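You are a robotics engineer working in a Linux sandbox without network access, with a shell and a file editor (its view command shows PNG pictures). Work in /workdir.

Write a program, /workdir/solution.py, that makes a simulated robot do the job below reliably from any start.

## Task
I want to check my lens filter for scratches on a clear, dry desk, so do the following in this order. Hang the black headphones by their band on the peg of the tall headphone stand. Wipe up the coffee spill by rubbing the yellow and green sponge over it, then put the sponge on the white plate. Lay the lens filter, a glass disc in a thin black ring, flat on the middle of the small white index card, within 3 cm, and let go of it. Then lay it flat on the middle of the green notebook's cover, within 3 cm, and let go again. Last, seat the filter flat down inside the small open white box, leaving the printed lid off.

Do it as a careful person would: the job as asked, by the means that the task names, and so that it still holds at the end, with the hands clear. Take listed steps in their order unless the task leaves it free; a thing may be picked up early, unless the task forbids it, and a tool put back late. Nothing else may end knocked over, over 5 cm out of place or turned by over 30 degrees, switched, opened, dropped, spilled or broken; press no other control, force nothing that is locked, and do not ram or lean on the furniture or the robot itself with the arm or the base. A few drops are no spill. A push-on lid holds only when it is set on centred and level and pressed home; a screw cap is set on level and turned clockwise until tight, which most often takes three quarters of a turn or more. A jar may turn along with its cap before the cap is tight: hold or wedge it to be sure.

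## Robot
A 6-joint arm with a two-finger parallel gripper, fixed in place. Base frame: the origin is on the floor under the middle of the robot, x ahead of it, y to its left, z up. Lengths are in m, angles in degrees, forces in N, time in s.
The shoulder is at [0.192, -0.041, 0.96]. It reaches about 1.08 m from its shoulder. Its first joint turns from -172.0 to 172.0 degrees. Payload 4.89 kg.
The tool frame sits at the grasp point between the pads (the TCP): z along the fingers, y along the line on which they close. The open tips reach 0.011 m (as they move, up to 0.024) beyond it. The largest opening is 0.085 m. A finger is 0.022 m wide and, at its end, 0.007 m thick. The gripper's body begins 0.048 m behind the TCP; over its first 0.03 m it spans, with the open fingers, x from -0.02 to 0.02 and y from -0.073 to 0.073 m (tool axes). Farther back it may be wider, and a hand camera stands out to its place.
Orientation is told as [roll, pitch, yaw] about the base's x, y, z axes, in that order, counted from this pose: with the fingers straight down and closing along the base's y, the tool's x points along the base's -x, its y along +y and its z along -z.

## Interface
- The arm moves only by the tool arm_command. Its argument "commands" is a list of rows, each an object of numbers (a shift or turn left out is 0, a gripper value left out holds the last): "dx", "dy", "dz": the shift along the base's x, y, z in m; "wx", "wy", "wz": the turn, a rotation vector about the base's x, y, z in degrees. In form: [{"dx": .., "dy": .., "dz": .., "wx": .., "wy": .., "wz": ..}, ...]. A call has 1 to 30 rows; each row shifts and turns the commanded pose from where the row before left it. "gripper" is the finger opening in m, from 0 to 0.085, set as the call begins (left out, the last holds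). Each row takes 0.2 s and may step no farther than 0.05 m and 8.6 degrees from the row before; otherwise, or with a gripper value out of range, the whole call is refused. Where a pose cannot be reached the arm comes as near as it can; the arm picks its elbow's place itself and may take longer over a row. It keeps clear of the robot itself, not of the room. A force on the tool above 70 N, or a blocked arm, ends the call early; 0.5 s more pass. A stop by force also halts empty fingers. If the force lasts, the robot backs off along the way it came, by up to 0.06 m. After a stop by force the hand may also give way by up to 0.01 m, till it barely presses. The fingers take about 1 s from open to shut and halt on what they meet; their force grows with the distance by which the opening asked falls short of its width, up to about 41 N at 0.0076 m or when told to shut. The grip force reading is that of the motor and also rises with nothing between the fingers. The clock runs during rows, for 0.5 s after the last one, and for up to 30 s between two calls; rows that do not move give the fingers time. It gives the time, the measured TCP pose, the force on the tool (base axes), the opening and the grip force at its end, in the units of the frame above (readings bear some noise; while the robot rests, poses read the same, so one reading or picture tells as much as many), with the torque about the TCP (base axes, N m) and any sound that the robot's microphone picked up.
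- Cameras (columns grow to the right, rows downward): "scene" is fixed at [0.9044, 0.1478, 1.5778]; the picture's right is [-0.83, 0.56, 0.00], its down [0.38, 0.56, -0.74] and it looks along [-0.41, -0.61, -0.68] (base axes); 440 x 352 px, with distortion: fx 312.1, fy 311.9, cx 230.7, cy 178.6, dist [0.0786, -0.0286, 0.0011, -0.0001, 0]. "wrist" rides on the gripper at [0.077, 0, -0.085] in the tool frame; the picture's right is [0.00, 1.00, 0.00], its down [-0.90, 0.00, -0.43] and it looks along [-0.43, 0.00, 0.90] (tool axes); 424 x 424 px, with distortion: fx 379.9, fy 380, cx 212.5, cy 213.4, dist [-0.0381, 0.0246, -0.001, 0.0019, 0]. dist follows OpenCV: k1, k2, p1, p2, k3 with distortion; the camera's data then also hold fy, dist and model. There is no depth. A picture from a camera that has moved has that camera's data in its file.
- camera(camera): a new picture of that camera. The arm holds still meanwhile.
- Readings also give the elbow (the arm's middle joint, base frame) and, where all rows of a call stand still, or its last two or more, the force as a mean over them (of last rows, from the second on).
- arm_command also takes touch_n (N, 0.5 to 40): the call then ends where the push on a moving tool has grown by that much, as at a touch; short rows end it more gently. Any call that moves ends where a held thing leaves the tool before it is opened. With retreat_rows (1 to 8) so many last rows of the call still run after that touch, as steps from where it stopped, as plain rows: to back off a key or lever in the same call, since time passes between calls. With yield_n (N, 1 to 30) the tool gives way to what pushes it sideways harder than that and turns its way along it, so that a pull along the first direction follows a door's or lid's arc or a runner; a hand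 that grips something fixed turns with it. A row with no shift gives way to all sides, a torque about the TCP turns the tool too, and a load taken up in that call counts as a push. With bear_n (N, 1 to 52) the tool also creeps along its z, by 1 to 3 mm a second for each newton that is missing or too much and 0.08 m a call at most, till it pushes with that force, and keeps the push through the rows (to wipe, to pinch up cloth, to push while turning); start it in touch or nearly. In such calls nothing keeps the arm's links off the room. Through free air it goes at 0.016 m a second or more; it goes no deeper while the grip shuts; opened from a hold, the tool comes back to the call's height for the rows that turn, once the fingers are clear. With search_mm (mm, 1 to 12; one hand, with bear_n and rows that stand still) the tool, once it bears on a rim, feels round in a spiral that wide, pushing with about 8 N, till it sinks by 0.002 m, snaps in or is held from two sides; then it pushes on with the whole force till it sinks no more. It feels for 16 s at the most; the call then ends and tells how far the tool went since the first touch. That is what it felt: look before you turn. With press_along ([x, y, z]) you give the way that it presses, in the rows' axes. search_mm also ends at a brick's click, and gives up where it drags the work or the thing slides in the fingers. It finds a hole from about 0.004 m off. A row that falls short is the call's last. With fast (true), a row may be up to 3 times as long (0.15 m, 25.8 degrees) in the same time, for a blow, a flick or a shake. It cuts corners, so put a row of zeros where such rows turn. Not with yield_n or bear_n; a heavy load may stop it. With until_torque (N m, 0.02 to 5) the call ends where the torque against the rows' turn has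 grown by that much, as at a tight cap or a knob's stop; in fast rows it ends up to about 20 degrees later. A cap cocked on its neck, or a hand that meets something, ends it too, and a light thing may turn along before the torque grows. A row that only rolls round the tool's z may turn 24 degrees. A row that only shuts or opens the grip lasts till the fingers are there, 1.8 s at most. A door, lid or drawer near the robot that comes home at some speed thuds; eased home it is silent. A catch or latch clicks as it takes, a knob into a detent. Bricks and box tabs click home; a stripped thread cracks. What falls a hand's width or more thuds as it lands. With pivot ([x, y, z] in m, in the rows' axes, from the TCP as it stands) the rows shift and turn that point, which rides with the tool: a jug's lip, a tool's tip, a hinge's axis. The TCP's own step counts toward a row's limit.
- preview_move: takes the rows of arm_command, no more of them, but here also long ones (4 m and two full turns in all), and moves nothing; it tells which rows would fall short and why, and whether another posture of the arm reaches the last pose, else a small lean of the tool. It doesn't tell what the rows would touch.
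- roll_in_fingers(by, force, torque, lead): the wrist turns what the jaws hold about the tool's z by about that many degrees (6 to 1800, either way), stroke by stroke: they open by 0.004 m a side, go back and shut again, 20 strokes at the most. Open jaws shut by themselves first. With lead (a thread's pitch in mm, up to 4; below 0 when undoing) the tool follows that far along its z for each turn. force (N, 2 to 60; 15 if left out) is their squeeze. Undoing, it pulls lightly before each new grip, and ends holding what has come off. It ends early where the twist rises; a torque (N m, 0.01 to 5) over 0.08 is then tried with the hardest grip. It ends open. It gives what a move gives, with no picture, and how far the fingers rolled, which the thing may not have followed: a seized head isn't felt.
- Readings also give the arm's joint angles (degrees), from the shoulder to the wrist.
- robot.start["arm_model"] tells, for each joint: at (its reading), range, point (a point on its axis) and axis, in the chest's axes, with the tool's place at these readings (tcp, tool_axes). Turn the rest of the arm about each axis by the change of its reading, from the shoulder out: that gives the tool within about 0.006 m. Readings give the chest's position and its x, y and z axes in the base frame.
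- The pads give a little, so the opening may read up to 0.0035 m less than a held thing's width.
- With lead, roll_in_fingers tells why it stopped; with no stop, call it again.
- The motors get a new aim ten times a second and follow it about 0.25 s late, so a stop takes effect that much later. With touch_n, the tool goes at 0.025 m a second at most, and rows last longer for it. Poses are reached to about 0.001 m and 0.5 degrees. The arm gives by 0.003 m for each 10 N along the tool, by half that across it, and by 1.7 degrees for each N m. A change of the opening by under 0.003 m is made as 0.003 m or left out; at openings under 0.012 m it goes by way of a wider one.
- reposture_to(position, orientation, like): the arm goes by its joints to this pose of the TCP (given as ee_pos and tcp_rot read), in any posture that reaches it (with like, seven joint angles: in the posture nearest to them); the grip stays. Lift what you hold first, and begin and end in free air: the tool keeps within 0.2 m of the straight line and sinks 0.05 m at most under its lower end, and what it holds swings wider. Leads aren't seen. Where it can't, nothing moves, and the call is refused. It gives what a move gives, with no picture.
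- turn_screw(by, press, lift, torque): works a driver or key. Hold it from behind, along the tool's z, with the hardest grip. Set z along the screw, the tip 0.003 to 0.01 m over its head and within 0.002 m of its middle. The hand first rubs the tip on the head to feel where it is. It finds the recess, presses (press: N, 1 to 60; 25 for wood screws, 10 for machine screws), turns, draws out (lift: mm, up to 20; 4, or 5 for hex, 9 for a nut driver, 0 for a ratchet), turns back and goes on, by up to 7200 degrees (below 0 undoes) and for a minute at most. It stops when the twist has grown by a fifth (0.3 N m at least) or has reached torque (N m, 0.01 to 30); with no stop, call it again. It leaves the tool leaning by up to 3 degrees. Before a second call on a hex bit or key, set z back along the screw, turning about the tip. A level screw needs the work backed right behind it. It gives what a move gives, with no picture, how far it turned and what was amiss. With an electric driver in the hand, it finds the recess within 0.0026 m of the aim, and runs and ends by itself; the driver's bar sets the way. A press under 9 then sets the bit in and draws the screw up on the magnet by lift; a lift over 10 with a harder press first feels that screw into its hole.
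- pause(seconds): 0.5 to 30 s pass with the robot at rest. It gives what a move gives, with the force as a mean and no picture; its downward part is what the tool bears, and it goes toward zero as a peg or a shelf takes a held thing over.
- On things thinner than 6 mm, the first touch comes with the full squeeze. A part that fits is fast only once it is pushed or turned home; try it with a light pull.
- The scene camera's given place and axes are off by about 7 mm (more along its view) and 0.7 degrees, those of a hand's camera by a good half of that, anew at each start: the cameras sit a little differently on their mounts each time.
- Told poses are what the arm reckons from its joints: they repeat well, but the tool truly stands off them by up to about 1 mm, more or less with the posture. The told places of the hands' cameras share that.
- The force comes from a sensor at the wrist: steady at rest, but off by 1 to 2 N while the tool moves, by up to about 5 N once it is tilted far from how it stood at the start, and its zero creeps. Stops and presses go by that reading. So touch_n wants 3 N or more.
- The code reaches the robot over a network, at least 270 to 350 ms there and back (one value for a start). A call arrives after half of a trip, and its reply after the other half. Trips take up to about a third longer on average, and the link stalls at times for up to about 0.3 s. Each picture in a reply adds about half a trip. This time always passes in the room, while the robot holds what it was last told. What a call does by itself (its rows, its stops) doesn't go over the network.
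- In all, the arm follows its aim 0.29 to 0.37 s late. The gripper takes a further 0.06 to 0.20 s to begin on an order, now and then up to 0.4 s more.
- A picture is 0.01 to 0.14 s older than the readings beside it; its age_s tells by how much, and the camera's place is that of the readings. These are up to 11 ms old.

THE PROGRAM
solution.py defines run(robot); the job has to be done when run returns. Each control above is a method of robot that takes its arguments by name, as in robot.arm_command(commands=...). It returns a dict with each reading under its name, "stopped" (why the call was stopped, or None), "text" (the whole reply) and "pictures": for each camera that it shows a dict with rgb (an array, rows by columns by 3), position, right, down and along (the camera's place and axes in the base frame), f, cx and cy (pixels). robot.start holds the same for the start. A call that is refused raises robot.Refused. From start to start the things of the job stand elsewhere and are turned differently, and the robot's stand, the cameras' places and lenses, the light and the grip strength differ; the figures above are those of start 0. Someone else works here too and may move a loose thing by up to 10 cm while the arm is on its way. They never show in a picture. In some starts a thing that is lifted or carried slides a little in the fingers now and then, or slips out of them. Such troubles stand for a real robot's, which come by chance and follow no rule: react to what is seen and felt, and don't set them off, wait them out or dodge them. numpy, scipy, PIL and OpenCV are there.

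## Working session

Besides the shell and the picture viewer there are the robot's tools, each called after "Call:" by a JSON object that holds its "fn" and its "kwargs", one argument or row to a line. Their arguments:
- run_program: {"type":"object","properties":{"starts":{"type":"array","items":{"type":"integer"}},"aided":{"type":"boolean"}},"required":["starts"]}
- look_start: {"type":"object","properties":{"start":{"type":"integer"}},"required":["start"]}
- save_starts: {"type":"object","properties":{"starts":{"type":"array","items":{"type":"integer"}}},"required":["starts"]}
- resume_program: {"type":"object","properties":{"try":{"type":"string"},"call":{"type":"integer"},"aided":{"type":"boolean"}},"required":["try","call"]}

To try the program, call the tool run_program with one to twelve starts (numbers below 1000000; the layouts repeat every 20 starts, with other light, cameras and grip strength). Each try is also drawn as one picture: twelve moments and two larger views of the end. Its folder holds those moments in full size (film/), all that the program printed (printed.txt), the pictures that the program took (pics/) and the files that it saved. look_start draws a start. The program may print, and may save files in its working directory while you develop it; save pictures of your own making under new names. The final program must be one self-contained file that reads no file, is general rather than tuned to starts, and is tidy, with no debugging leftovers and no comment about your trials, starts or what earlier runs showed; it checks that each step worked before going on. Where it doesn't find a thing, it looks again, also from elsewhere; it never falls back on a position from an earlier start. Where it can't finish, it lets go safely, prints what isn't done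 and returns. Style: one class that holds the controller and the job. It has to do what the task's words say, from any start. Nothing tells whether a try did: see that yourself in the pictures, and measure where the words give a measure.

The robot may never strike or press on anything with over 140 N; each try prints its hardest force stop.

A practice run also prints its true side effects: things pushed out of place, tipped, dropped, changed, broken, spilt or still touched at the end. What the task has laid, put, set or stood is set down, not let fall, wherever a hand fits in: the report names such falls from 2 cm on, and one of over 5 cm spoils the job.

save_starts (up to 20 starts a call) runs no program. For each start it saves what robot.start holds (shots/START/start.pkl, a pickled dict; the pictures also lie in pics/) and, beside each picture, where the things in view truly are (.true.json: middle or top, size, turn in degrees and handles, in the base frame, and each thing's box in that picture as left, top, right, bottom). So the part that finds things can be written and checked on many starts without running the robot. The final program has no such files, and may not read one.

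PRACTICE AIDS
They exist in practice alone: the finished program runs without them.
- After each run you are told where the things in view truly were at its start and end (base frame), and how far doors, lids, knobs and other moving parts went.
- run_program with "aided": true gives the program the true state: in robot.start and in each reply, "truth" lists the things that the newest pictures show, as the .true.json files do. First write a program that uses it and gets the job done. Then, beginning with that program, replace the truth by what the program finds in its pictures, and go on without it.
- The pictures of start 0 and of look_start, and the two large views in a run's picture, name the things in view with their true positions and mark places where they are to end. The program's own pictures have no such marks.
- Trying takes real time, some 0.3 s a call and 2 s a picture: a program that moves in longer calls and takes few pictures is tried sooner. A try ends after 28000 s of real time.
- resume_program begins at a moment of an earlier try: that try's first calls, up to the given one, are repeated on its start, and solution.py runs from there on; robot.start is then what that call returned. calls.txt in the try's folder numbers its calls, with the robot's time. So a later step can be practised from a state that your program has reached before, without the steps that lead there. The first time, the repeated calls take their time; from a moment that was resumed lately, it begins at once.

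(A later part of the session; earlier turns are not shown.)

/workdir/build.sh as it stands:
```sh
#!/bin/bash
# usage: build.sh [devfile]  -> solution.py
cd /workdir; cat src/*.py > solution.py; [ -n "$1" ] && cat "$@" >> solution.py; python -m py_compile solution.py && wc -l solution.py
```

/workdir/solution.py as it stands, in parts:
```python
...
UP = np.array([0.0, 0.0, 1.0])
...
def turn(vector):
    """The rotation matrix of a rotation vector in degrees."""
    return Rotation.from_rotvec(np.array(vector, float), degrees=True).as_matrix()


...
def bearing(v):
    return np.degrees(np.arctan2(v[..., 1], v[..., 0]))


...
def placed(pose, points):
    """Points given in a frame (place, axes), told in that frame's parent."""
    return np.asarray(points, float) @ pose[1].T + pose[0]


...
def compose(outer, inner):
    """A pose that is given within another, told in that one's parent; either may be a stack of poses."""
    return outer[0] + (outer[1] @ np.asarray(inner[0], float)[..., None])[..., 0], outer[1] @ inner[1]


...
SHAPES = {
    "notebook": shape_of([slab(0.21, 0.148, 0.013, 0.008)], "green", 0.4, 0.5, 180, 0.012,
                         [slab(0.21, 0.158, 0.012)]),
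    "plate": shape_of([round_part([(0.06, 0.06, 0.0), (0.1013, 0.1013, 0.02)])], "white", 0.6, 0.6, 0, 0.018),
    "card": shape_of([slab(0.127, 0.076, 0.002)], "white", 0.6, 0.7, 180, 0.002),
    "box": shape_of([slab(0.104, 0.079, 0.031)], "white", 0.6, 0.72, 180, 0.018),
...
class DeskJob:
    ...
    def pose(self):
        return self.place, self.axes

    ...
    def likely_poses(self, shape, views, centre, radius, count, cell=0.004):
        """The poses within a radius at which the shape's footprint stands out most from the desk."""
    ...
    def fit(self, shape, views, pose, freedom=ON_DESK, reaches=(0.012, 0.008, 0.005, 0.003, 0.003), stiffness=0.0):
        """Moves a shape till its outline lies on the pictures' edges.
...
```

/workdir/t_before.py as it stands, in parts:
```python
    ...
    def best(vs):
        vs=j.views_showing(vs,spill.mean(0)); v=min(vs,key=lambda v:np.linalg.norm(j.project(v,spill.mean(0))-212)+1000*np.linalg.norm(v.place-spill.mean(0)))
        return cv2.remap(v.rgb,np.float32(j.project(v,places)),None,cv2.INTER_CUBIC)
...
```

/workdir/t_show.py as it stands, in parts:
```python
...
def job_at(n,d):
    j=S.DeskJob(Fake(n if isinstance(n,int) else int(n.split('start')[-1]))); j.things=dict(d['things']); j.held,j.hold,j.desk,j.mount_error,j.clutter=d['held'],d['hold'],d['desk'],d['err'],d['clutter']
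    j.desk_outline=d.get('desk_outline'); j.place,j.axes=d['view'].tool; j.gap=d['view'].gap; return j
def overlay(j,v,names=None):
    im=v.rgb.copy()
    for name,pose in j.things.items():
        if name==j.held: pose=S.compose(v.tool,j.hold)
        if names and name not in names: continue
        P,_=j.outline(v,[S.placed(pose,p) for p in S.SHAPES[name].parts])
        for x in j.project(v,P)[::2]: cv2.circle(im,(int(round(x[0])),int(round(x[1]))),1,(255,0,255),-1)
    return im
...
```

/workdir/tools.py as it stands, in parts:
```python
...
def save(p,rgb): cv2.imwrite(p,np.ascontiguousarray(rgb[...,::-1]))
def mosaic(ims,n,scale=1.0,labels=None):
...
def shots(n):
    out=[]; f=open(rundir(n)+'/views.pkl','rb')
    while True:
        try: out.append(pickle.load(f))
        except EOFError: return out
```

```bash
cd /workdir && python audit.py 030 2>&1 | cut -c1-170; grep -l "left the\|leaves\|slipped\|no longer" runs/*/log.txt | head -30; grep -h "STOP" runs/0[0-2]*/log.txt | grep -v "force on the tool" | cut -c1-260 | head -30
```

```text
300 {'grip cup': 1, 'grip band': 1, 'grip sponge': 1, 'wipe': 1, 'left 0': 1, 'lead': 1, 'grip filter': 5} []
      95.3 _command_d<lower<move_headphones STOP stopped in row 12: the force on the tool changed by as much as was as
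      155.1 _command_d<lower<put_on_peg STOP stopped in row 9: the force on the tool changed by as much as was ask
      198.1 _command_d<lower<rub STOP stopped in row 12: the force on the tool changed by as much as was as
      286.0 _command_d<lower<lay_sponge STOP stopped in row 15: the force on the tool changed by as much as was as
      306.9 _command_d<lower<move_lead STOP stopped in row 5: the force on the tool changed by as much as was ask
      336.8 _command_d<lower<take_filter STOP stopped in row 6: the force on the tool changed by as much as was ask
      DROP filter 9 of 20 at [ 0.266 -0.723  0.852]
      350.3 _command_d<travel<lay_filter<move_filter STOP None 
      367.2 _command_d<lower<take_filter STOP stopped in row 6: the force on the tool changed by as much as was ask
      DROP filter 5 of 11 at [ 0.337 -0.728  0.827]
      380.5 _command_d<travel<lay_filter<move_filter STOP None 
      notice filter 0.0091
      397.0 _command_d<lower<take_filter STOP stopped in row 6: the force on the tool changed by as much as was ask
      413.6 _command_d<lower<lay_filter STOP stopped in row 13: the force on the tool changed by as much as was as
      440.9 _command_d<lower<take_filter STOP stopped in row 6: the force on the tool changed by as much as was ask
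      455.3 _command_d<lower<lay_filter STOP stopped in row 14: the force on the tool changed by as much as was as
      notice box 0.0081
      479.1 _command_d<lower<take_filter STOP stopped in row 6: the force on the tool changed by as much as was ask
      493.9 _command_d<lower<lay_filter STOP stopped in row 14: the force on the tool changed by as much as was as
301 {'grip band': 1, 'grip sponge': 3, 'wipe': 1, 'left 0': 1, 'lead': 1, 'grip filter': 4} []
      163.5 _command_d<lower<put_on_peg STOP stopped in row 10: the force on the tool changed by as much as was as
      201.4 _command_d<lower<rub STOP stopped in row 12: the force on the tool changed by as much as was as
      DROP sponge 5 of 7 at [ 0.583 -0.284  1.051]
      266.5 _command_d<travel<look_at STOP None 
      notice sponge None
      notice sponge 0.1778
      328.1 _command_d<lower<lay_sponge STOP stopped in row 14: the force on the tool changed by as much as was as
      347.1 _command_d<lower<move_lead STOP stopped in row 5: the force on the tool changed by as much as was ask
      375.2 _command_d<lower<take_filter STOP stopped in row 6: the force on the tool changed by as much as was ask
      391.2 _command_d<lower<lay_filter STOP stopped in row 14: the force on the tool changed by as much as was as
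      notice notebook 0.0153
      417.4 _command_d<lower<take_filter STOP stopped in row 6: the force on the tool changed by as much as was ask
      432.4 _command_d<lower<lay_filter STOP stopped in row 14: the force on the tool changed by as much as was as
      455.3 _command_d<lower<take_filter STOP stopped in row 6: the force on the tool changed by as much as was ask
      DROP filter 7 of 18 at [ 0.483 -0.388  0.864]
      468.2 _command_d<travel<lay_filter<move_filter STOP None 
      483.5 _command_d<lower<take_filter STOP stopped in row 6: the force on the tool changed by as much as was ask
      notice filter 0.0631
      504.9 _command_d<lower<take_filter STOP stopped in row 6: the force on the tool changed by as much as was ask
      519.9 _command_d<lower<lay_filter STOP stopped in row 14: the force on the tool changed by as much as was as
302 {'grip band': 1, 'grip sponge': 2, 'wipe': 2, 'left 0': 1, 'grip filter': 5} []
      115.5 _command_d<lower<put_on_peg STOP stopped in row 10: the force on the tool changed by as much as was as
      DROP sponge 8 of 10 at [ 0.518 -0.198  0.836]
      157.0 _command_d<travel<rub<wipe_spill STOP None 
      notice sponge 0.0148
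      188.1 _command_d<lower<rub STOP stopped in row 12: the force on the tool changed by as much as was as
      247.8 _command_d<lower<lay_sponge STOP stopped in row 15: the force on the tool changed by as much as was as
      273.5 _command_d<lower<take_filter STOP stopped in row 6: the force on the tool changed by as much as was ask
      DROP filter 4 of 11 at [ 0.111 -0.624  0.827]
      286.4 _command_d<travel<lay_filter<move_filter STOP None 
      302.1 _command_d<lower<take_filter STOP stopped in row 6: the force on the tool changed by as much as was ask
      310.9 _command_d<travel<lay_filter<move_filter STOP stopped in row 4: the held thing left the tool; the commanded pose is
      325.7 _command_d<lower<take_filter STOP stopped in row 6: the force on the tool changed by as much as was ask
      notice filter 0.1056
      346.4 _command_d<lower<take_filter STOP stopped in row 6: the force on the tool changed by as much as was ask
      361.6 _command_d<lower<lay_filter STOP stopped in row 14: the force on the tool changed by as much as was as
      385.5 _command_d<lower<take_filter STOP stopped in row 6: the force on the tool changed by as much as was ask
      400.4 _command_d<lower<lay_filter STOP stopped in row 14: the force on the tool changed by as much as was as
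      424.2 _command_d<lower<take_filter STOP stopped in row 6: the force on the tool changed by as much as was ask
      440.2 _command_d<lower<lay_filter STOP stopped in row 14: the force on the tool changed by as much as was as
303 {'grip cup': 1, 'grip band': 2, 'grip sponge': 2, 'wipe': 2, 'left 0': 1, 'lead': 1, 'grip filter': 5} []
      90.7 _command_d<lower<move_headphones STOP stopped in row 12: the force on the tool changed by as much as was as
      notice headphones 0.0102
      DROP headphones 6 of 51 at [ 0.17  -0.883  0.92 ]
      123.1 _command_d<face_peg<hang_headphones<work STOP None 
      notice headphones 0.0801
      184.4 _command_d<lower<put_on_peg STOP stopped in row 10: the force on the tool changed by as much as was as
      DROP sponge 12 of 13 at [ 0.526 -0.299  0.83 ]
      226.5 _command_d<travel<rub<wipe_spill STOP None 
      notice sponge 0.0098
      256.8 _command_d<lower<rub STOP stopped in row 12: the force on the tool changed by as much as was as
      331.8 _command_d<lower<lay_sponge STOP stopped in row 14: the force on the tool changed by as much as was as
      350.2 _command_d<lower<move_lead STOP stopped in row 5: the force on the tool changed by as much as was ask
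      379.7 _command_d<lower<take_filter STOP stopped in row 6: the force on the tool changed by as much as was ask
      396.1 _command_d<lower<lay_filter STOP stopped in row 13: the force on the tool changed by as much as was as
      421.6 _command_d<lower<take_filter STOP stopped in row 6: the force on the tool changed by as much as was ask
      DROP filter 8 of 8 at [ 0.382 -0.515  0.842]
      435.0 _command_d<travel<lay_filter<move_filter STOP None 
      449.0 _command_d<lower<take_filter STOP stopped in row 6: the force on the tool changed by as much as was ask
      461.2 _command_d<lower<lay_filter STOP stopped in row 14: the force on the tool changed by as much as was as
      486.8 _command_d<lower<take_filter STOP stopped in row 4: the force on the tool changed by as much as was ask
      notice filter 0.0528
      509.4 _command_d<lower<take_filter STOP stopped in row 6: the force on the tool changed by as much as was ask
      DROP filter 5 of 13 at [ 0.372 -0.528  0.866]
      521.4 _command_d<travel<lay_filter<move_filter STOP None 
      537.5 _command_d<lower<take_filter STOP stopped in row 6: the force on the tool changed by as much as was ask
      551.4 _command_d<lower<lay_filter STOP stopped in row 13: the force on the tool changed by as much as was as
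304 {'grip band': 1, 'grip sponge': 1, 'wipe': 2, 'left 0': 1} []
      DROP headphones 51 of 52 at [ 0.468 -0.46   1.163]
      122.7 _command_d<lower<put_on_peg STOP stopped in row 10: the force on the tool changed by as much as was as
      164.2 _command_d<lower<rub STOP stopped in row 12: the force on the tool changed by as much as was as
      213.2 _command_d<lower<rub STOP stopped in row 11: the force on the tool changed by as much as was as
      DROP sponge 17 of 19 at [ 0.598 -0.114  1.06 ]
      258.7 _command_d<travel<look_at STOP None 
      notice sponge None
      notice sponge None
      notice sponge None
      notice sponge None
      TRACE Traceback (most recent call last):
          raise RuntimeError(f"the {name} can no longer be seen")
      RuntimeError: the sponge can no longer be seen
      317.1 _command_d<travel<clear_off<_co2 STOP None ["out of reach, approached as far as the arm can: row 2 (row 2: 
      318.2 _command_d<travel<clear_off<_co2 STOP None ["out of reach, approached as far as the arm can: row 1 (row 1: 
      319.4 _command_d<travel<clear_off<_co2 STOP None ["out of reach, approached as far as the arm can: row 1 (row 1: 
305 {'grip cup': 1, 'grip band': 1, 'grip sponge': 2, 'wipe': 2, 'left 0': 1, 'lead': 1, 'grip filter': 4} []
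      93.0 _command_d<lower<move_headphones STOP stopped in row 12: the force on the tool changed by as much as was as
      153.2 _command_d<lower<put_on_peg STOP stopped in row 9: the force on the tool changed by as much as was ask
      DROP sponge 13 of 14 at [ 0.698 -0.257  0.833]
      196.6 _command_d<travel<rub<wipe_spill STOP None 
      notice sponge 0.0122
      232.6 _command_d<lower<rub STOP stopped in row 12: the force on the tool changed by as much as was as
      316.5 _command_d<lower<lay_sponge STOP stopped in row 15: the force on the tool changed by as much as was as
      338.3 _command_d<lower<move_lead STOP stopped in row 5: the force on the tool changed by as much as was ask
      367.0 _command_d<lower<take_filter STOP stopped in row 6: the force on the tool changed by as much as was ask
      382.2 _command_d<lower<lay_filter STOP stopped in row 14: the force on the tool changed by as much as was as
      406.3 _command_d<lower<take_filter STOP stopped in row 6: the force on the tool changed by as much as was ask
      DROP filter 7 of 7 at [ 0.551 -0.515  0.844]
      419.5 _command_d<travel<lay_filter<move_filter STOP None 
      434.8 _command_d<lower<take_filter STOP stopped in row 6: the force on the tool changed by as much as was ask
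      447.8 _command_d<lower<lay_filter STOP stopped in row 14: the force on the tool changed by as much as was as
      474.1 _command_d<lower<take_filter STOP stopped in row 6: the force on the tool changed by as much as was ask
      489.8 _command_d<lower<lay_filter STOP stopped in row 14: the force on the tool changed by as much as was as
306 {'grip cup': 1, 'grip band': 1, 'grip sponge': 1, 'wipe': 1, 'left 0': 1, 'lead': 1, 'grip filter': 6} []
      91.1 _command_d<lower<move_headphones STOP stopped in row 12: the force on the tool changed by as much as was as
      142.1 _command_d<lower<put_on_peg STOP stopped in row 9: the force on the tool changed by as much as was ask
      181.0 _command_d<lower<rub STOP stopped in row 11: the force on the tool changed by as much as was as
      268.5 _command_d<lower<lay_sponge STOP stopped in row 14: the force on the tool changed by as much as was as
      286.8 _command_d<lower<move_lead STOP stopped in row 5: the force on the tool changed by as much as was ask
      315.5 _command_d<lower<take_filter STOP stopped in row 6: the force on the tool changed by as much as was ask
      DROP filter 3 of 11 at [ 0.155 -0.636  0.827]
      327.3 _command_d<travel<lay_filter<move_filter STOP None 
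      342.4 _command_d<lower<take_filter STOP stopped in row 6: the force on the tool changed by as much as was ask
      notice filter 0.0956
      363.1 _command_d<lower<take_filter STOP stopped in row 6: the force on the tool changed by as much as was ask
      DROP filter 10 of 12 at [ 0.289 -0.678  0.832]
      376.3 _command_d<travel<lay_filter<move_filter STOP None 
      392.2 _command_d<lower<take_filter STOP stopped in row 6: the force on the tool changed by as much as was ask
      397.4 _command_d<take_filter<move_filter STOP stopped in row 4: the held thing left the tool; the commanded pose is
      417.6 _command_d<lower<take_filter STOP stopped in row 6: the force on the tool changed by as much as was ask
      433.9 _command_d<lower<lay_filter STOP stopped in row 14: the force on the tool changed by as much as was as
      460.3 _command_d<lower<take_filter STOP stopped in row 6: the force on the tool changed by as much as was ask
      474.7 _command_d<lower<lay_filter STOP stopped in row 14: the force on the tool changed by as much as was as
      496.9 _command_d<lower<take_filter STOP stopped in row 6: the force on the tool changed by as much as was ask
      512.9 _command_d<lower<lay_filter STOP stopped in row 14: the force on the tool changed by as much as was as
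308 {'grip band': 1, 'grip sponge': 1, 'wipe': 1} []
      117.9 _command_d<lower<put_on_peg STOP stopped in row 10: the force on the tool changed by as much as was as
      159.7 _command_d<lower<rub STOP stopped in row 12: the force on the tool changed by as much as was as
      DROP sponge 1 of 8 at [ 0.673 -0.183  1.072]
      228.2 _command_d<travel<look_at STOP None 
      TRACE Traceback (most recent call last):
          raise RuntimeError("the wiped place cannot be seen")
      RuntimeError: the wiped place cannot be seen
309 {'grip band': 1} []
      DROP headphones 18 of 56 at [ 0.206 -0.819  1.031]
      94.6 _command_d<face_peg<hang_headphones<work STOP None 
      notice headphones None
      notice headphones None
      notice headphones None
      TRACE Traceback (most recent call last):
          raise RuntimeError(f"the {name} can no longer be seen")
      RuntimeError: the headphones can no longer be seen
310 {'grip band': 1, 'grip sponge': 1, 'wipe': 2, 'left 0': 1, 'grip filter': 6} []
      115.2 _command_d<lower<put_on_peg STOP stopped in row 9: the force on the tool changed by as much as was ask
      157.6 _command_d<lower<rub STOP stopped in row 12: the force on the tool changed by as much as was as
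      207.3 _command_d<lower<rub STOP stopped in row 11: the force on the tool changed by as much as was as
      240.7 _command_d<lower<lay_sponge STOP stopped in row 14: the force on the tool changed by as much as was as
      267.4 _command_d<lower<take_filter STOP stopped in row 6: the force on the tool changed by as much as was ask
      275.7 _command_d<travel<lay_filter<move_filter STOP stopped in row 6: the held thing left the tool; the commanded pose is
      notice filter 0.0351
      291.2 _command_d<lower<take_filter STOP stopped in row 6: the force on the tool changed by as much as was ask
      304.9 _command_d<lower<lay_filter STOP stopped in row 14: the force on the tool changed by as much as was as
      329.0 _command_d<lower<take_filter STOP stopped in row 6: the force on the tool changed by as much as was ask
      335.1 _command_d<take_filter<move_filter STOP stopped in row 5: the held thing left the tool; the commanded pose is
      355.8 _command_d<lower<take_filter STOP stopped in row 6: the force on the tool changed by as much as was ask
      DROP filter 9 of 12 at [ 0.377 -0.346  0.84 ]
      369.8 _command_d<travel<lay_filter<move_filter STOP None 
      385.2 _command_d<lower<take_filter STOP stopped in row 4: the force on the tool changed by as much as was ask
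      notice filter 0.0691
      404.6 _command_d<lower<take_filter STOP stopped in row 6: the force on the tool changed by as much as was ask
      417.6 _command_d<lower<lay_filter STOP stopped in row 14: the force on the tool changed by as much as was as
      442.0 _command_d<lower<take_filter STOP stopped in row 6: the force on the tool changed by as much as was ask
      457.6 _command_d<lower<lay_filter STOP stopped in row 14: the force on the tool changed by as much as was as
311 {'grip band': 1, 'grip sponge': 1, 'wipe': 2, 'left 5': 1, 'lead': 2, 'grip filter': 2} []
      DROP headphones 46 of 54 at [ 0.358 -0.586  1.16 ]
      122.2 _command_d<lower<put_on_peg STOP stopped in row 9: the force on the tool changed by as much as was ask
      165.2 _command_d<lower<rub STOP stopped in row 12: the force on the tool changed by as much as was as
      225.2 _command_d<lower<rub STOP stopped in row 11: the force on the tool changed by as much as was as
      263.2 _command_d<lower<lay_sponge STOP stopped in row 15: the force on the tool changed by as much as was as
      284.5 _command_d<lower<move_lead STOP stopped in row 5: the force on the tool changed by as much as was ask
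      309.8 _command_d<lower<move_lead STOP stopped in row 5: the force on the tool changed by as much as was ask
      342.6 _command_d<lower<take_filter STOP stopped in row 6: the force on the tool changed by as much as was ask
      358.4 _command_d<lower<lay_filter STOP stopped in row 14: the force on the tool changed by as much as was as
      385.2 _command_d<lower<take_filter STOP stopped in row 6: the force on the tool changed by as much as was ask
      DROP filter 4 of 9 at [ 0.398 -0.508  0.834]
      397.2 _command_d<travel<lay_filter<move_filter STOP None 
      notice filter 0.0095
      notice filter None
      notice filter None
      notice filter None
      notice filter None
      notice filter None
      notice filter None
      TRACE Traceback (most recent call last):
          raise RuntimeError(f"the hand could not be lined up with the {name}")
      RuntimeError: the hand could not be lined up with the filter
312 {'grip cup': 1, 'grip band': 1} []
      94.1 _command_d<lower<move_headphones STOP stopped in row 11: the force on the tool changed by as much as was as
      notice headphones 0.0101
      DROP headphones 14 of 48 at [ 0.089 -0.894  1.018]
      129.2 _command_d<face_peg<hang_headphones<work STOP None 
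      notice headphones 0.2508
      notice headphones None
      notice headphones None
      notice headphones None
      notice headphones None
      TRACE Traceback (most recent call last):
          raise RuntimeError(f"the {name} can no longer be seen")
      RuntimeError: the headphones can no longer be seen
      192.0 _command_d<travel<clear_off<_co2 STOP None ["out of reach, approached as far as the arm can: row 2 (row 2: 
      193.2 _command_d<travel<clear_off<_co2 STOP None ["out of reach, approached as far as the arm can: row 1 (row 1: 
      194.3 _command_d<travel<clear_off<_co2 STOP None ["out of reach, approached as far as the arm can: row 1 (row 1: 
runs/013_start15/log.txt
runs/029_start101/log.txt
runs/030_start302/log.txt
runs/030_start304/log.txt
runs/030_start306/log.txt
runs/030_start309/log.txt
runs/030_start310/log.txt
runs/030_start312/log.txt
89.5 face_peg<hang_headphones<run<<module> 47  p [ 0.6609 -0.5505  1.0232] F [0.2, -0.7, 0.2] gap 0.0 22.0 q [ -51   32   91  174   92 -134] STOP stopped in row 14: the held thing left the tool; the commanded pose is now the measured one 
389.8 travel<clear_off<work<run 4  p [ 0.0768 -0.4511  1.2452] F [0.5, 0.3, 0.4] gap 0.0675 0.0 q [-99  -6  82  78 100   6] STOP None ["out of reach, approached as far as the arm can: row 2 (row 2: the arm would meet the robot's body; short by 0.011 m and 0.0 
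391.0 travel<clear_off<work<run 1  p [ 0.0768 -0.4511  1.245 ] F [0.7, 0.3, 0.3] gap 0.0675 0.0 q [-99  -6  82  78 100   6] STOP None ["out of reach, approached as far as the arm can: row 1 (row 1: the arm would meet the robot's body; short by 0.036 m and 0.0 
406.0 travel<clear_off<work<run 4  p [-7.0000e-04 -4.4950e-01  1.2478e+00] F [0.3, -0.2, -1.0] gap 0.0672 0.0 q [-105   -4   81   77  107   -6] STOP None ["out of reach, approached as far as the arm can: row 2 (row 2: the arm would meet the robot's body; short
407.2 travel<clear_off<work<run 1  p [-7.0000e-04 -4.4960e-01  1.2475e+00] F [0.4, -0.2, -1.0] gap 0.0672 0.2 q [-105   -4   81   77  107   -5] STOP None ["out of reach, approached as far as the arm can: row 1 (row 1: the arm would meet the robot's body; short
1.8 travel<look_out<survey 15  p [-0.0674 -0.6735  1.1248] F [0.4, 0.5, -0.1] gap 0.0853 0.1 q [-110   25   62   88   95  -79] STOP None ["out of reach, approached as far as the arm can: row 5 (row 5: the arm would meet the robot's body; short by 0.011 m and 3
3.0 travel<look_out<survey 13  p [-0.0678 -0.6738  1.1247] F [0.6, 0.4, 0.1] gap 0.0853 0.0 q [-110   25   62   88   95  -80] STOP None ["out of reach, approached as far as the arm can: row 1 (row 1: the arm would meet the robot's body; short by 0.019 m and 7.
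4.1 travel<look_out<survey 11  p [-0.0678 -0.6737  1.1247] F [0.6, 0.6, -0.1] gap 0.0853 0.1 q [-110   25   62   88   95  -80] STOP None ["out of reach, approached as far as the arm can: row 1 (row 1: the arm would meet the robot's body; short by 0.019 m and 7
5.3 travel<look_out<survey 13  p [-0.0678 -0.6737  1.1247] F [0.6, 0.8, -0.3] gap 0.0853 0.1 q [-110   25   62   88   95  -80] STOP None ["out of reach, approached as far as the arm can: row 1 (row 1: the arm would meet the robot's body; short by 0.016 m and 7
6.4 travel<look_out<survey 11  p [-0.0674 -0.6726  1.1245] F [0.1, 0.4, -0.3] gap 0.0853 0.1 q [-110   25   62   88   95  -79] STOP None ["out of reach, approached as far as the arm can: row 1 (row 1: the arm would meet the robot's body; short by 0.015 m and 6
7.6 travel<look_out<survey 13  p [-0.0674 -0.6727  1.1244] F [0.1, 0.6, -0.2] gap 0.0853 0.0 q [-110   25   62   88   95  -79] STOP None ["out of reach, approached as far as the arm can: row 1 (row 1: the arm would meet the robot's body; short by 0.013 m and 7
8.7 travel<look_out<survey 9  p [-0.0674 -0.6727  1.1244] F [-0.1, 0.3, -0.3] gap 0.0853 0.0 q [-110   25   62   88   95  -79] STOP None ["out of reach, approached as far as the arm can: row 1 (row 1: the arm would meet the robot's body; short by 0.031 m and 7
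9.8 travel<look_out<survey 11  p [-0.0674 -0.6727  1.1244] F [0.1, 0.4, -0.3] gap 0.0853 0.1 q [-110   25   62   88   95  -79] STOP None ["out of reach, approached as far as the arm can: row 1 (row 1: the arm would meet the robot's body; short by 0.024 m and 7
10.9 travel<look_out<survey 9  p [-0.0674 -0.6727  1.1244] F [-0.1, 0.5, -0.3] gap 0.0853 0.1 q [-110   25   62   88   95  -79] STOP None ["out of reach, approached as far as the arm can: row 1 (row 1: the arm would meet the robot's body; short by 0.028 m and 
12.0 travel<look_out<survey 11  p [-0.0674 -0.6727  1.1244] F [0.3, 0.2, -0.4] gap 0.0853 0.1 q [-110   25   62   88   95  -79] STOP None ["out of reach, approached as far as the arm can: row 1 (row 1: the arm would meet the robot's body; short by 0.022 m and 
13.1 travel<look_out<survey 13  p [-0.0674 -0.6727  1.1244] F [0.1, 0.5, -0.4] gap 0.0853 0.0 q [-110   25   62   88   95  -79] STOP None ["out of reach, approached as far as the arm can: row 1 (row 1: the arm would meet the robot's body; short by 0.018 m and 
322.2 travel<lay_filter<move_filter<<lambda> 13  p [ 0.5038 -0.3594  0.844 ] F [-0.3, 0.3, -0.1] gap 0.0552 0.0 q [-52  23 109 132  90   0] STOP stopped in row 13: the held thing left the tool; the commanded pose is now the measured one 
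377.0 take_filter<move_filter<<lambda> 6  p [ 0.5044 -0.3414  0.8382] F [-0.2, 0.3, -0.2] gap 0.0552 0.0 q [-51  22 111 134  90  13] STOP stopped in row 6: the held thing left the tool; the commanded pose is now the measured one 
```

```bash
cd /workdir && cat t_show.py; for n in 309 312 311; do echo == $n; grep -A200 "^DROP" runs/030_start$n/log.txt | grep -E "PIC|notice|search|DROP" | tail -42 | cut -c1-110; done
```

```text
import sys; from tools import *; import solution as S
from fake import Fake
def job_at(n,d):
    j=S.DeskJob(Fake(n if isinstance(n,int) else int(n.split('start')[-1]))); j.things=dict(d['things']); j.held,j.hold,j.desk,j.mount_error,j.clutter=d['held'],d['hold'],d['desk'],d['err'],d['clutter']
    j.desk_outline=d.get('desk_outline'); j.place,j.axes=d['view'].tool; j.gap=d['view'].gap; return j
def overlay(j,v,names=None):
    im=v.rgb.copy()
    for name,pose in j.things.items():
        if name==j.held: pose=S.compose(v.tool,j.hold)
        if names and name not in names: continue
        P,_=j.outline(v,[S.placed(pose,p) for p in S.SHAPES[name].parts])
        for x in j.project(v,P)[::2]: cv2.circle(im,(int(round(x[0])),int(round(x[1]))),1,(255,0,255),-1)
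    return im
if __name__=='__main__':
    ims=[];L=[]; plain='-p' in sys.argv; A=[a for a in sys.argv[1:] if a[0]!='-']
    for a in A:
        n,idx=a.split(':'); n=int(n) if n.isdigit() else '/workdir/runs/'+n; D=shots(n)
        for i in idx.split(','):
            for k in (range(int(i.split('..')[0]),int(i.split('..')[1])+1) if '..' in i else [int(i)]):
                d=D[k]; j=job_at(n,d); ims.append(d['view'].rgb if plain else overlay(j,d['view'])); L.append(f'{str(n)[-4:]}:{k%len(D)}')
    cols=4 if len(ims)<=12 else 5
    save('tmp/a.png',mosaic(ims,cols,0.8 if cols==4 else 0.64,L))
== 309
DROP headphones 18 of 56 at [ 0.206 -0.819  1.031]
PIC 16 look_at<find<hang_headphones<work
  notice stand 0.0018 [ 0.669  -0.5413  0.7614] -45
PIC 17 look_at<find<hang_headphones<work
  search headphones None
  notice headphones None [ 0.208  -0.8072  0.7614] -149
PIC 18 look_at<find<hang_headphones<work
  search headphones None
  notice headphones None [ 0.208  -0.8072  0.7614] -149
PIC 19 look_at<find<hang_headphones<work
  search headphones None
  notice headphones None [ 0.208  -0.8072  0.7614] -149
PIC 20 look_out<survey<find<hang_headphones
PIC 21 look_out<survey<find<hang_headphones
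PIC 22 look_out<survey<find<hang_headphones
PIC 23 look_out<survey<find<hang_headphones
PIC 24 look_out<survey<find<hang_headphones
PIC 25 look_out<survey<find<hang_headphones
PIC 26 look_out<survey<find<hang_headphones
PIC 27 look_out<survey<find<hang_headphones
PIC 28 look_out<survey<find<hang_headphones
  search headphones None
== 312
DROP headphones 14 of 48 at [ 0.089 -0.894  1.018]
PIC 19 look_at<find<hang_headphones<work
  notice stand 0.0017 [ 0.6351 -0.6494  0.7599] -45
PIC 20 look_at<find<hang_headphones<work
  search headphones (0.48, 0.62, array([ 0.133, -0.81 ,  0.76 ]))
  notice headphones 0.2508 [ 0.1329 -0.81    0.7599] 75
PIC 21 line_up<hang_headphones<work<run<<module>
  search headphones None
  notice headphones None [ 0.1329 -0.81    0.7599] 75
PIC 22 look_at<find<line_up<hang_headphones
  search headphones None
  notice headphones None [ 0.1329 -0.81    0.7599] 75
PIC 23 look_at<find<line_up<hang_headphones
  search headphones None
  notice headphones None [ 0.1329 -0.81    0.7599] 75
PIC 24 look_at<find<line_up<hang_headphones
  search headphones None
  notice headphones None [ 0.1329 -0.81    0.7599] 75
PIC 25 look_out<survey<find<line_up
PIC 26 look_out<survey<find<line_up
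PIC 27 look_out<survey<find<line_up
PIC 28 look_out<survey<find<line_up
PIC 29 look_out<survey<find<line_up
PIC 30 look_out<survey<find<line_up
PIC 31 look_out<survey<find<line_up
PIC 32 look_out<survey<find<line_up
PIC 33 look_out<survey<find<line_up
  search headphones None
== 311
DROP filter 4 of 9 at [ 0.398 -0.508  0.834]
PIC 40 look_at<find<free_place_on<move_filter
  notice notebook 0.0005 [ 0.4549 -0.3977  0.7612] 20
PIC 41 look_at<find<take_filter<move_filter
  search filter (0.74, 1.0, array([ 0.4  , -0.516,  0.76 ]))
  notice filter 0.0095 [ 0.4    -0.5164  0.76  ] 0
PIC 42 line_up<take_filter<move_filter<<lambda><work
  search filter None
  notice filter None [ 0.4    -0.5164  0.76  ] 0
PIC 43 look_at<find<line_up<take_filter
  search filter (0.74, 1.0, array([ 0.4  , -0.516,  0.76 ]))
  notice filter 0.0005 [ 0.3999 -0.5163  0.76  ] 0
PIC 44 line_up<take_filter<move_filter<<lambda><work
  search filter None
  notice filter None [ 0.3999 -0.5163  0.76  ] 0
PIC 45 look_at<find<line_up<take_filter
  search filter (0.72, 1.0, array([ 0.4  , -0.516,  0.76 ]))
  notice filter 0.0004 [ 0.4    -0.5163  0.76  ] 0
PIC 46 line_up<take_filter<move_filter<<lambda><work
  search filter None
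  notice filter None [ 0.4    -0.5163  0.76  ] 0
PIC 47 look_at<find<line_up<take_filter
  search filter (0.73, 1.0, array([ 0.4  , -0.516,  0.76 ]))
  notice filter 0.0003 [ 0.4001 -0.5164  0.76  ] 0
PIC 48 line_up<take_filter<move_filter<<lambda><work
  search filter None
  notice filter None [ 0.4001 -0.5164  0.76  ] 0
PIC 49 look_at<find<line_up<take_filter
  search filter (0.74, 1.0, array([ 0.4  , -0.517,  0.76 ]))
  notice filter 0.0004 [ 0.4001 -0.5165  0.76  ] 0
PIC 50 line_up<take_filter<move_filter<<lambda><work
  search filter None
  notice filter None [ 0.4001 -0.5165  0.76  ] 0
PIC 51 look_at<find<line_up<take_filter
  search filter (0.73, 1.0, array([ 0.4  , -0.516,  0.76 ]))
  notice filter 0.0009 [ 0.3998 -0.5162  0.76  ] -1
PIC 52 line_up<take_filter<move_filter<<lambda><work
  search filter None
  notice filter None [ 0.3998 -0.5162  0.76  ] -1
PIC 53 look_at<find<line_up<take_filter
  search filter (0.73, 1.0, array([ 0.4  , -0.516,  0.76 ]))
  notice filter 0.0004 [ 0.4001 -0.5165  0.76  ] -1
```

```bash
cd /workdir && python t_show.py -p 030_start309:13,17,18,19 030_start312:20,21,22,23 030_start311:41,42 030_start308:-1,-2
```

```text
(no output)
```

View /workdir/tmp/a.png

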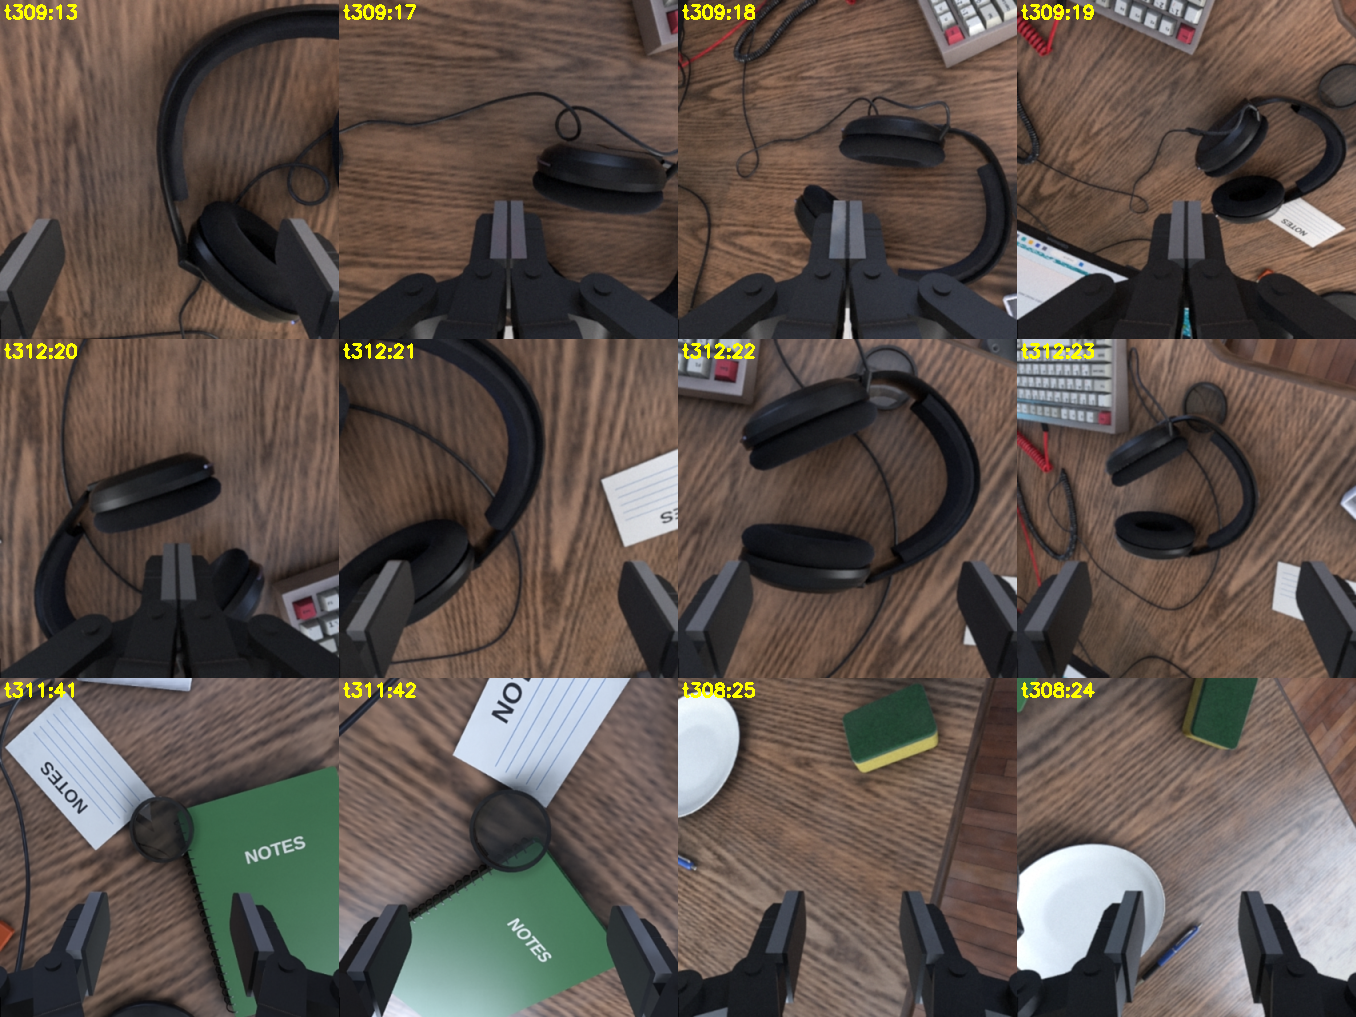

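```bash
cd /workdir && ./build.sh && cat > t_flip.py <<'EOF'
from t_show import *
from solution import *
FREE=np.diag([0.001]*3+[0.5]*3)
ims=[]
for n,idx,c in ((312,[22,23,24],(0.134,-0.817)),(309,[18,19],(0.228,-0.694))):
    dr=f'/workdir/runs/030_start{n}'; D=shots(dr); j=job_at(dr,D[idx[0]]); V=[D[i]['view'] for i in idx]
    sh=SHAPES['headphones']; best=[]
    for place,axes in j.likely_poses(sh,V,np.r_[c,j.desk],0.08,3):
        for flip in (0,1):
          for tilt in (10,25,35):
            rest=(np.array([0,0,.062]),turn([0,-tilt,0])@turn([180,0,0])) if flip else (np.zeros(3),np.eye(3))
            rest=(np.array([0,0,.056]),turn([0,tilt,0])@turn([180,0,0])) if flip else rest
            f=j.fit(sh,V,compose((place,axes),rest),FREE,(.02,.02,.012,.012,.008,.008,.005,.005,.003,.003,.003))
            best.append((f.support,flip,tilt,f))
    best.sort(key=lambda b:-b[0])
    for s,flip,tilt,f in best[:4]:
        yaw=bearing(f.pose[1][:,0]); R=turn(-yaw*UP)@f.pose[1]
        print(n,round(float(s),2),flip,tilt,'z',round(f.pose[0][2]-j.desk,4),'euler',np.round(Rotation.from_matrix(R).as_euler('xyz',degrees=True),1),'lowest',round(placed(f.pose,sh.skin)[:,2].min()-j.desk,4))
    j.things['headphones']=best[0][3].pose
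    ims+=[overlay(j,v,['headphones']) for v in V]
save('tmp/a.png',mosaic(ims,3,1.0,['']*len(ims)))
EOF
python t_flip.py
```

```text
1584 solution.py
312 0.65 1 35 z 0.0702 euler [-177.8   19.8    0. ] lowest 0.0025
312 0.65 1 10 z 0.0702 euler [-177.8   19.8    0. ] lowest 0.0025
312 0.65 1 25 z 0.0702 euler [-177.8   19.8   -0. ] lowest 0.0025
312 0.3 0 10 z 0.0002 euler [ 5.7 -4.8  0. ] lowest -0.0104
309 0.71 1 10 z 0.0712 euler [-178.9   17.2    0. ] lowest 0.0003
309 0.71 1 25 z 0.0713 euler [-178.9   17.2    0. ] lowest 0.0004
309 0.71 1 35 z 0.0712 euler [-178.9   17.2   -0. ] lowest 0.0003
309 0.38 0 10 z -0.0088 euler [ 2.8 11.3  0. ] lowest -0.0263
```

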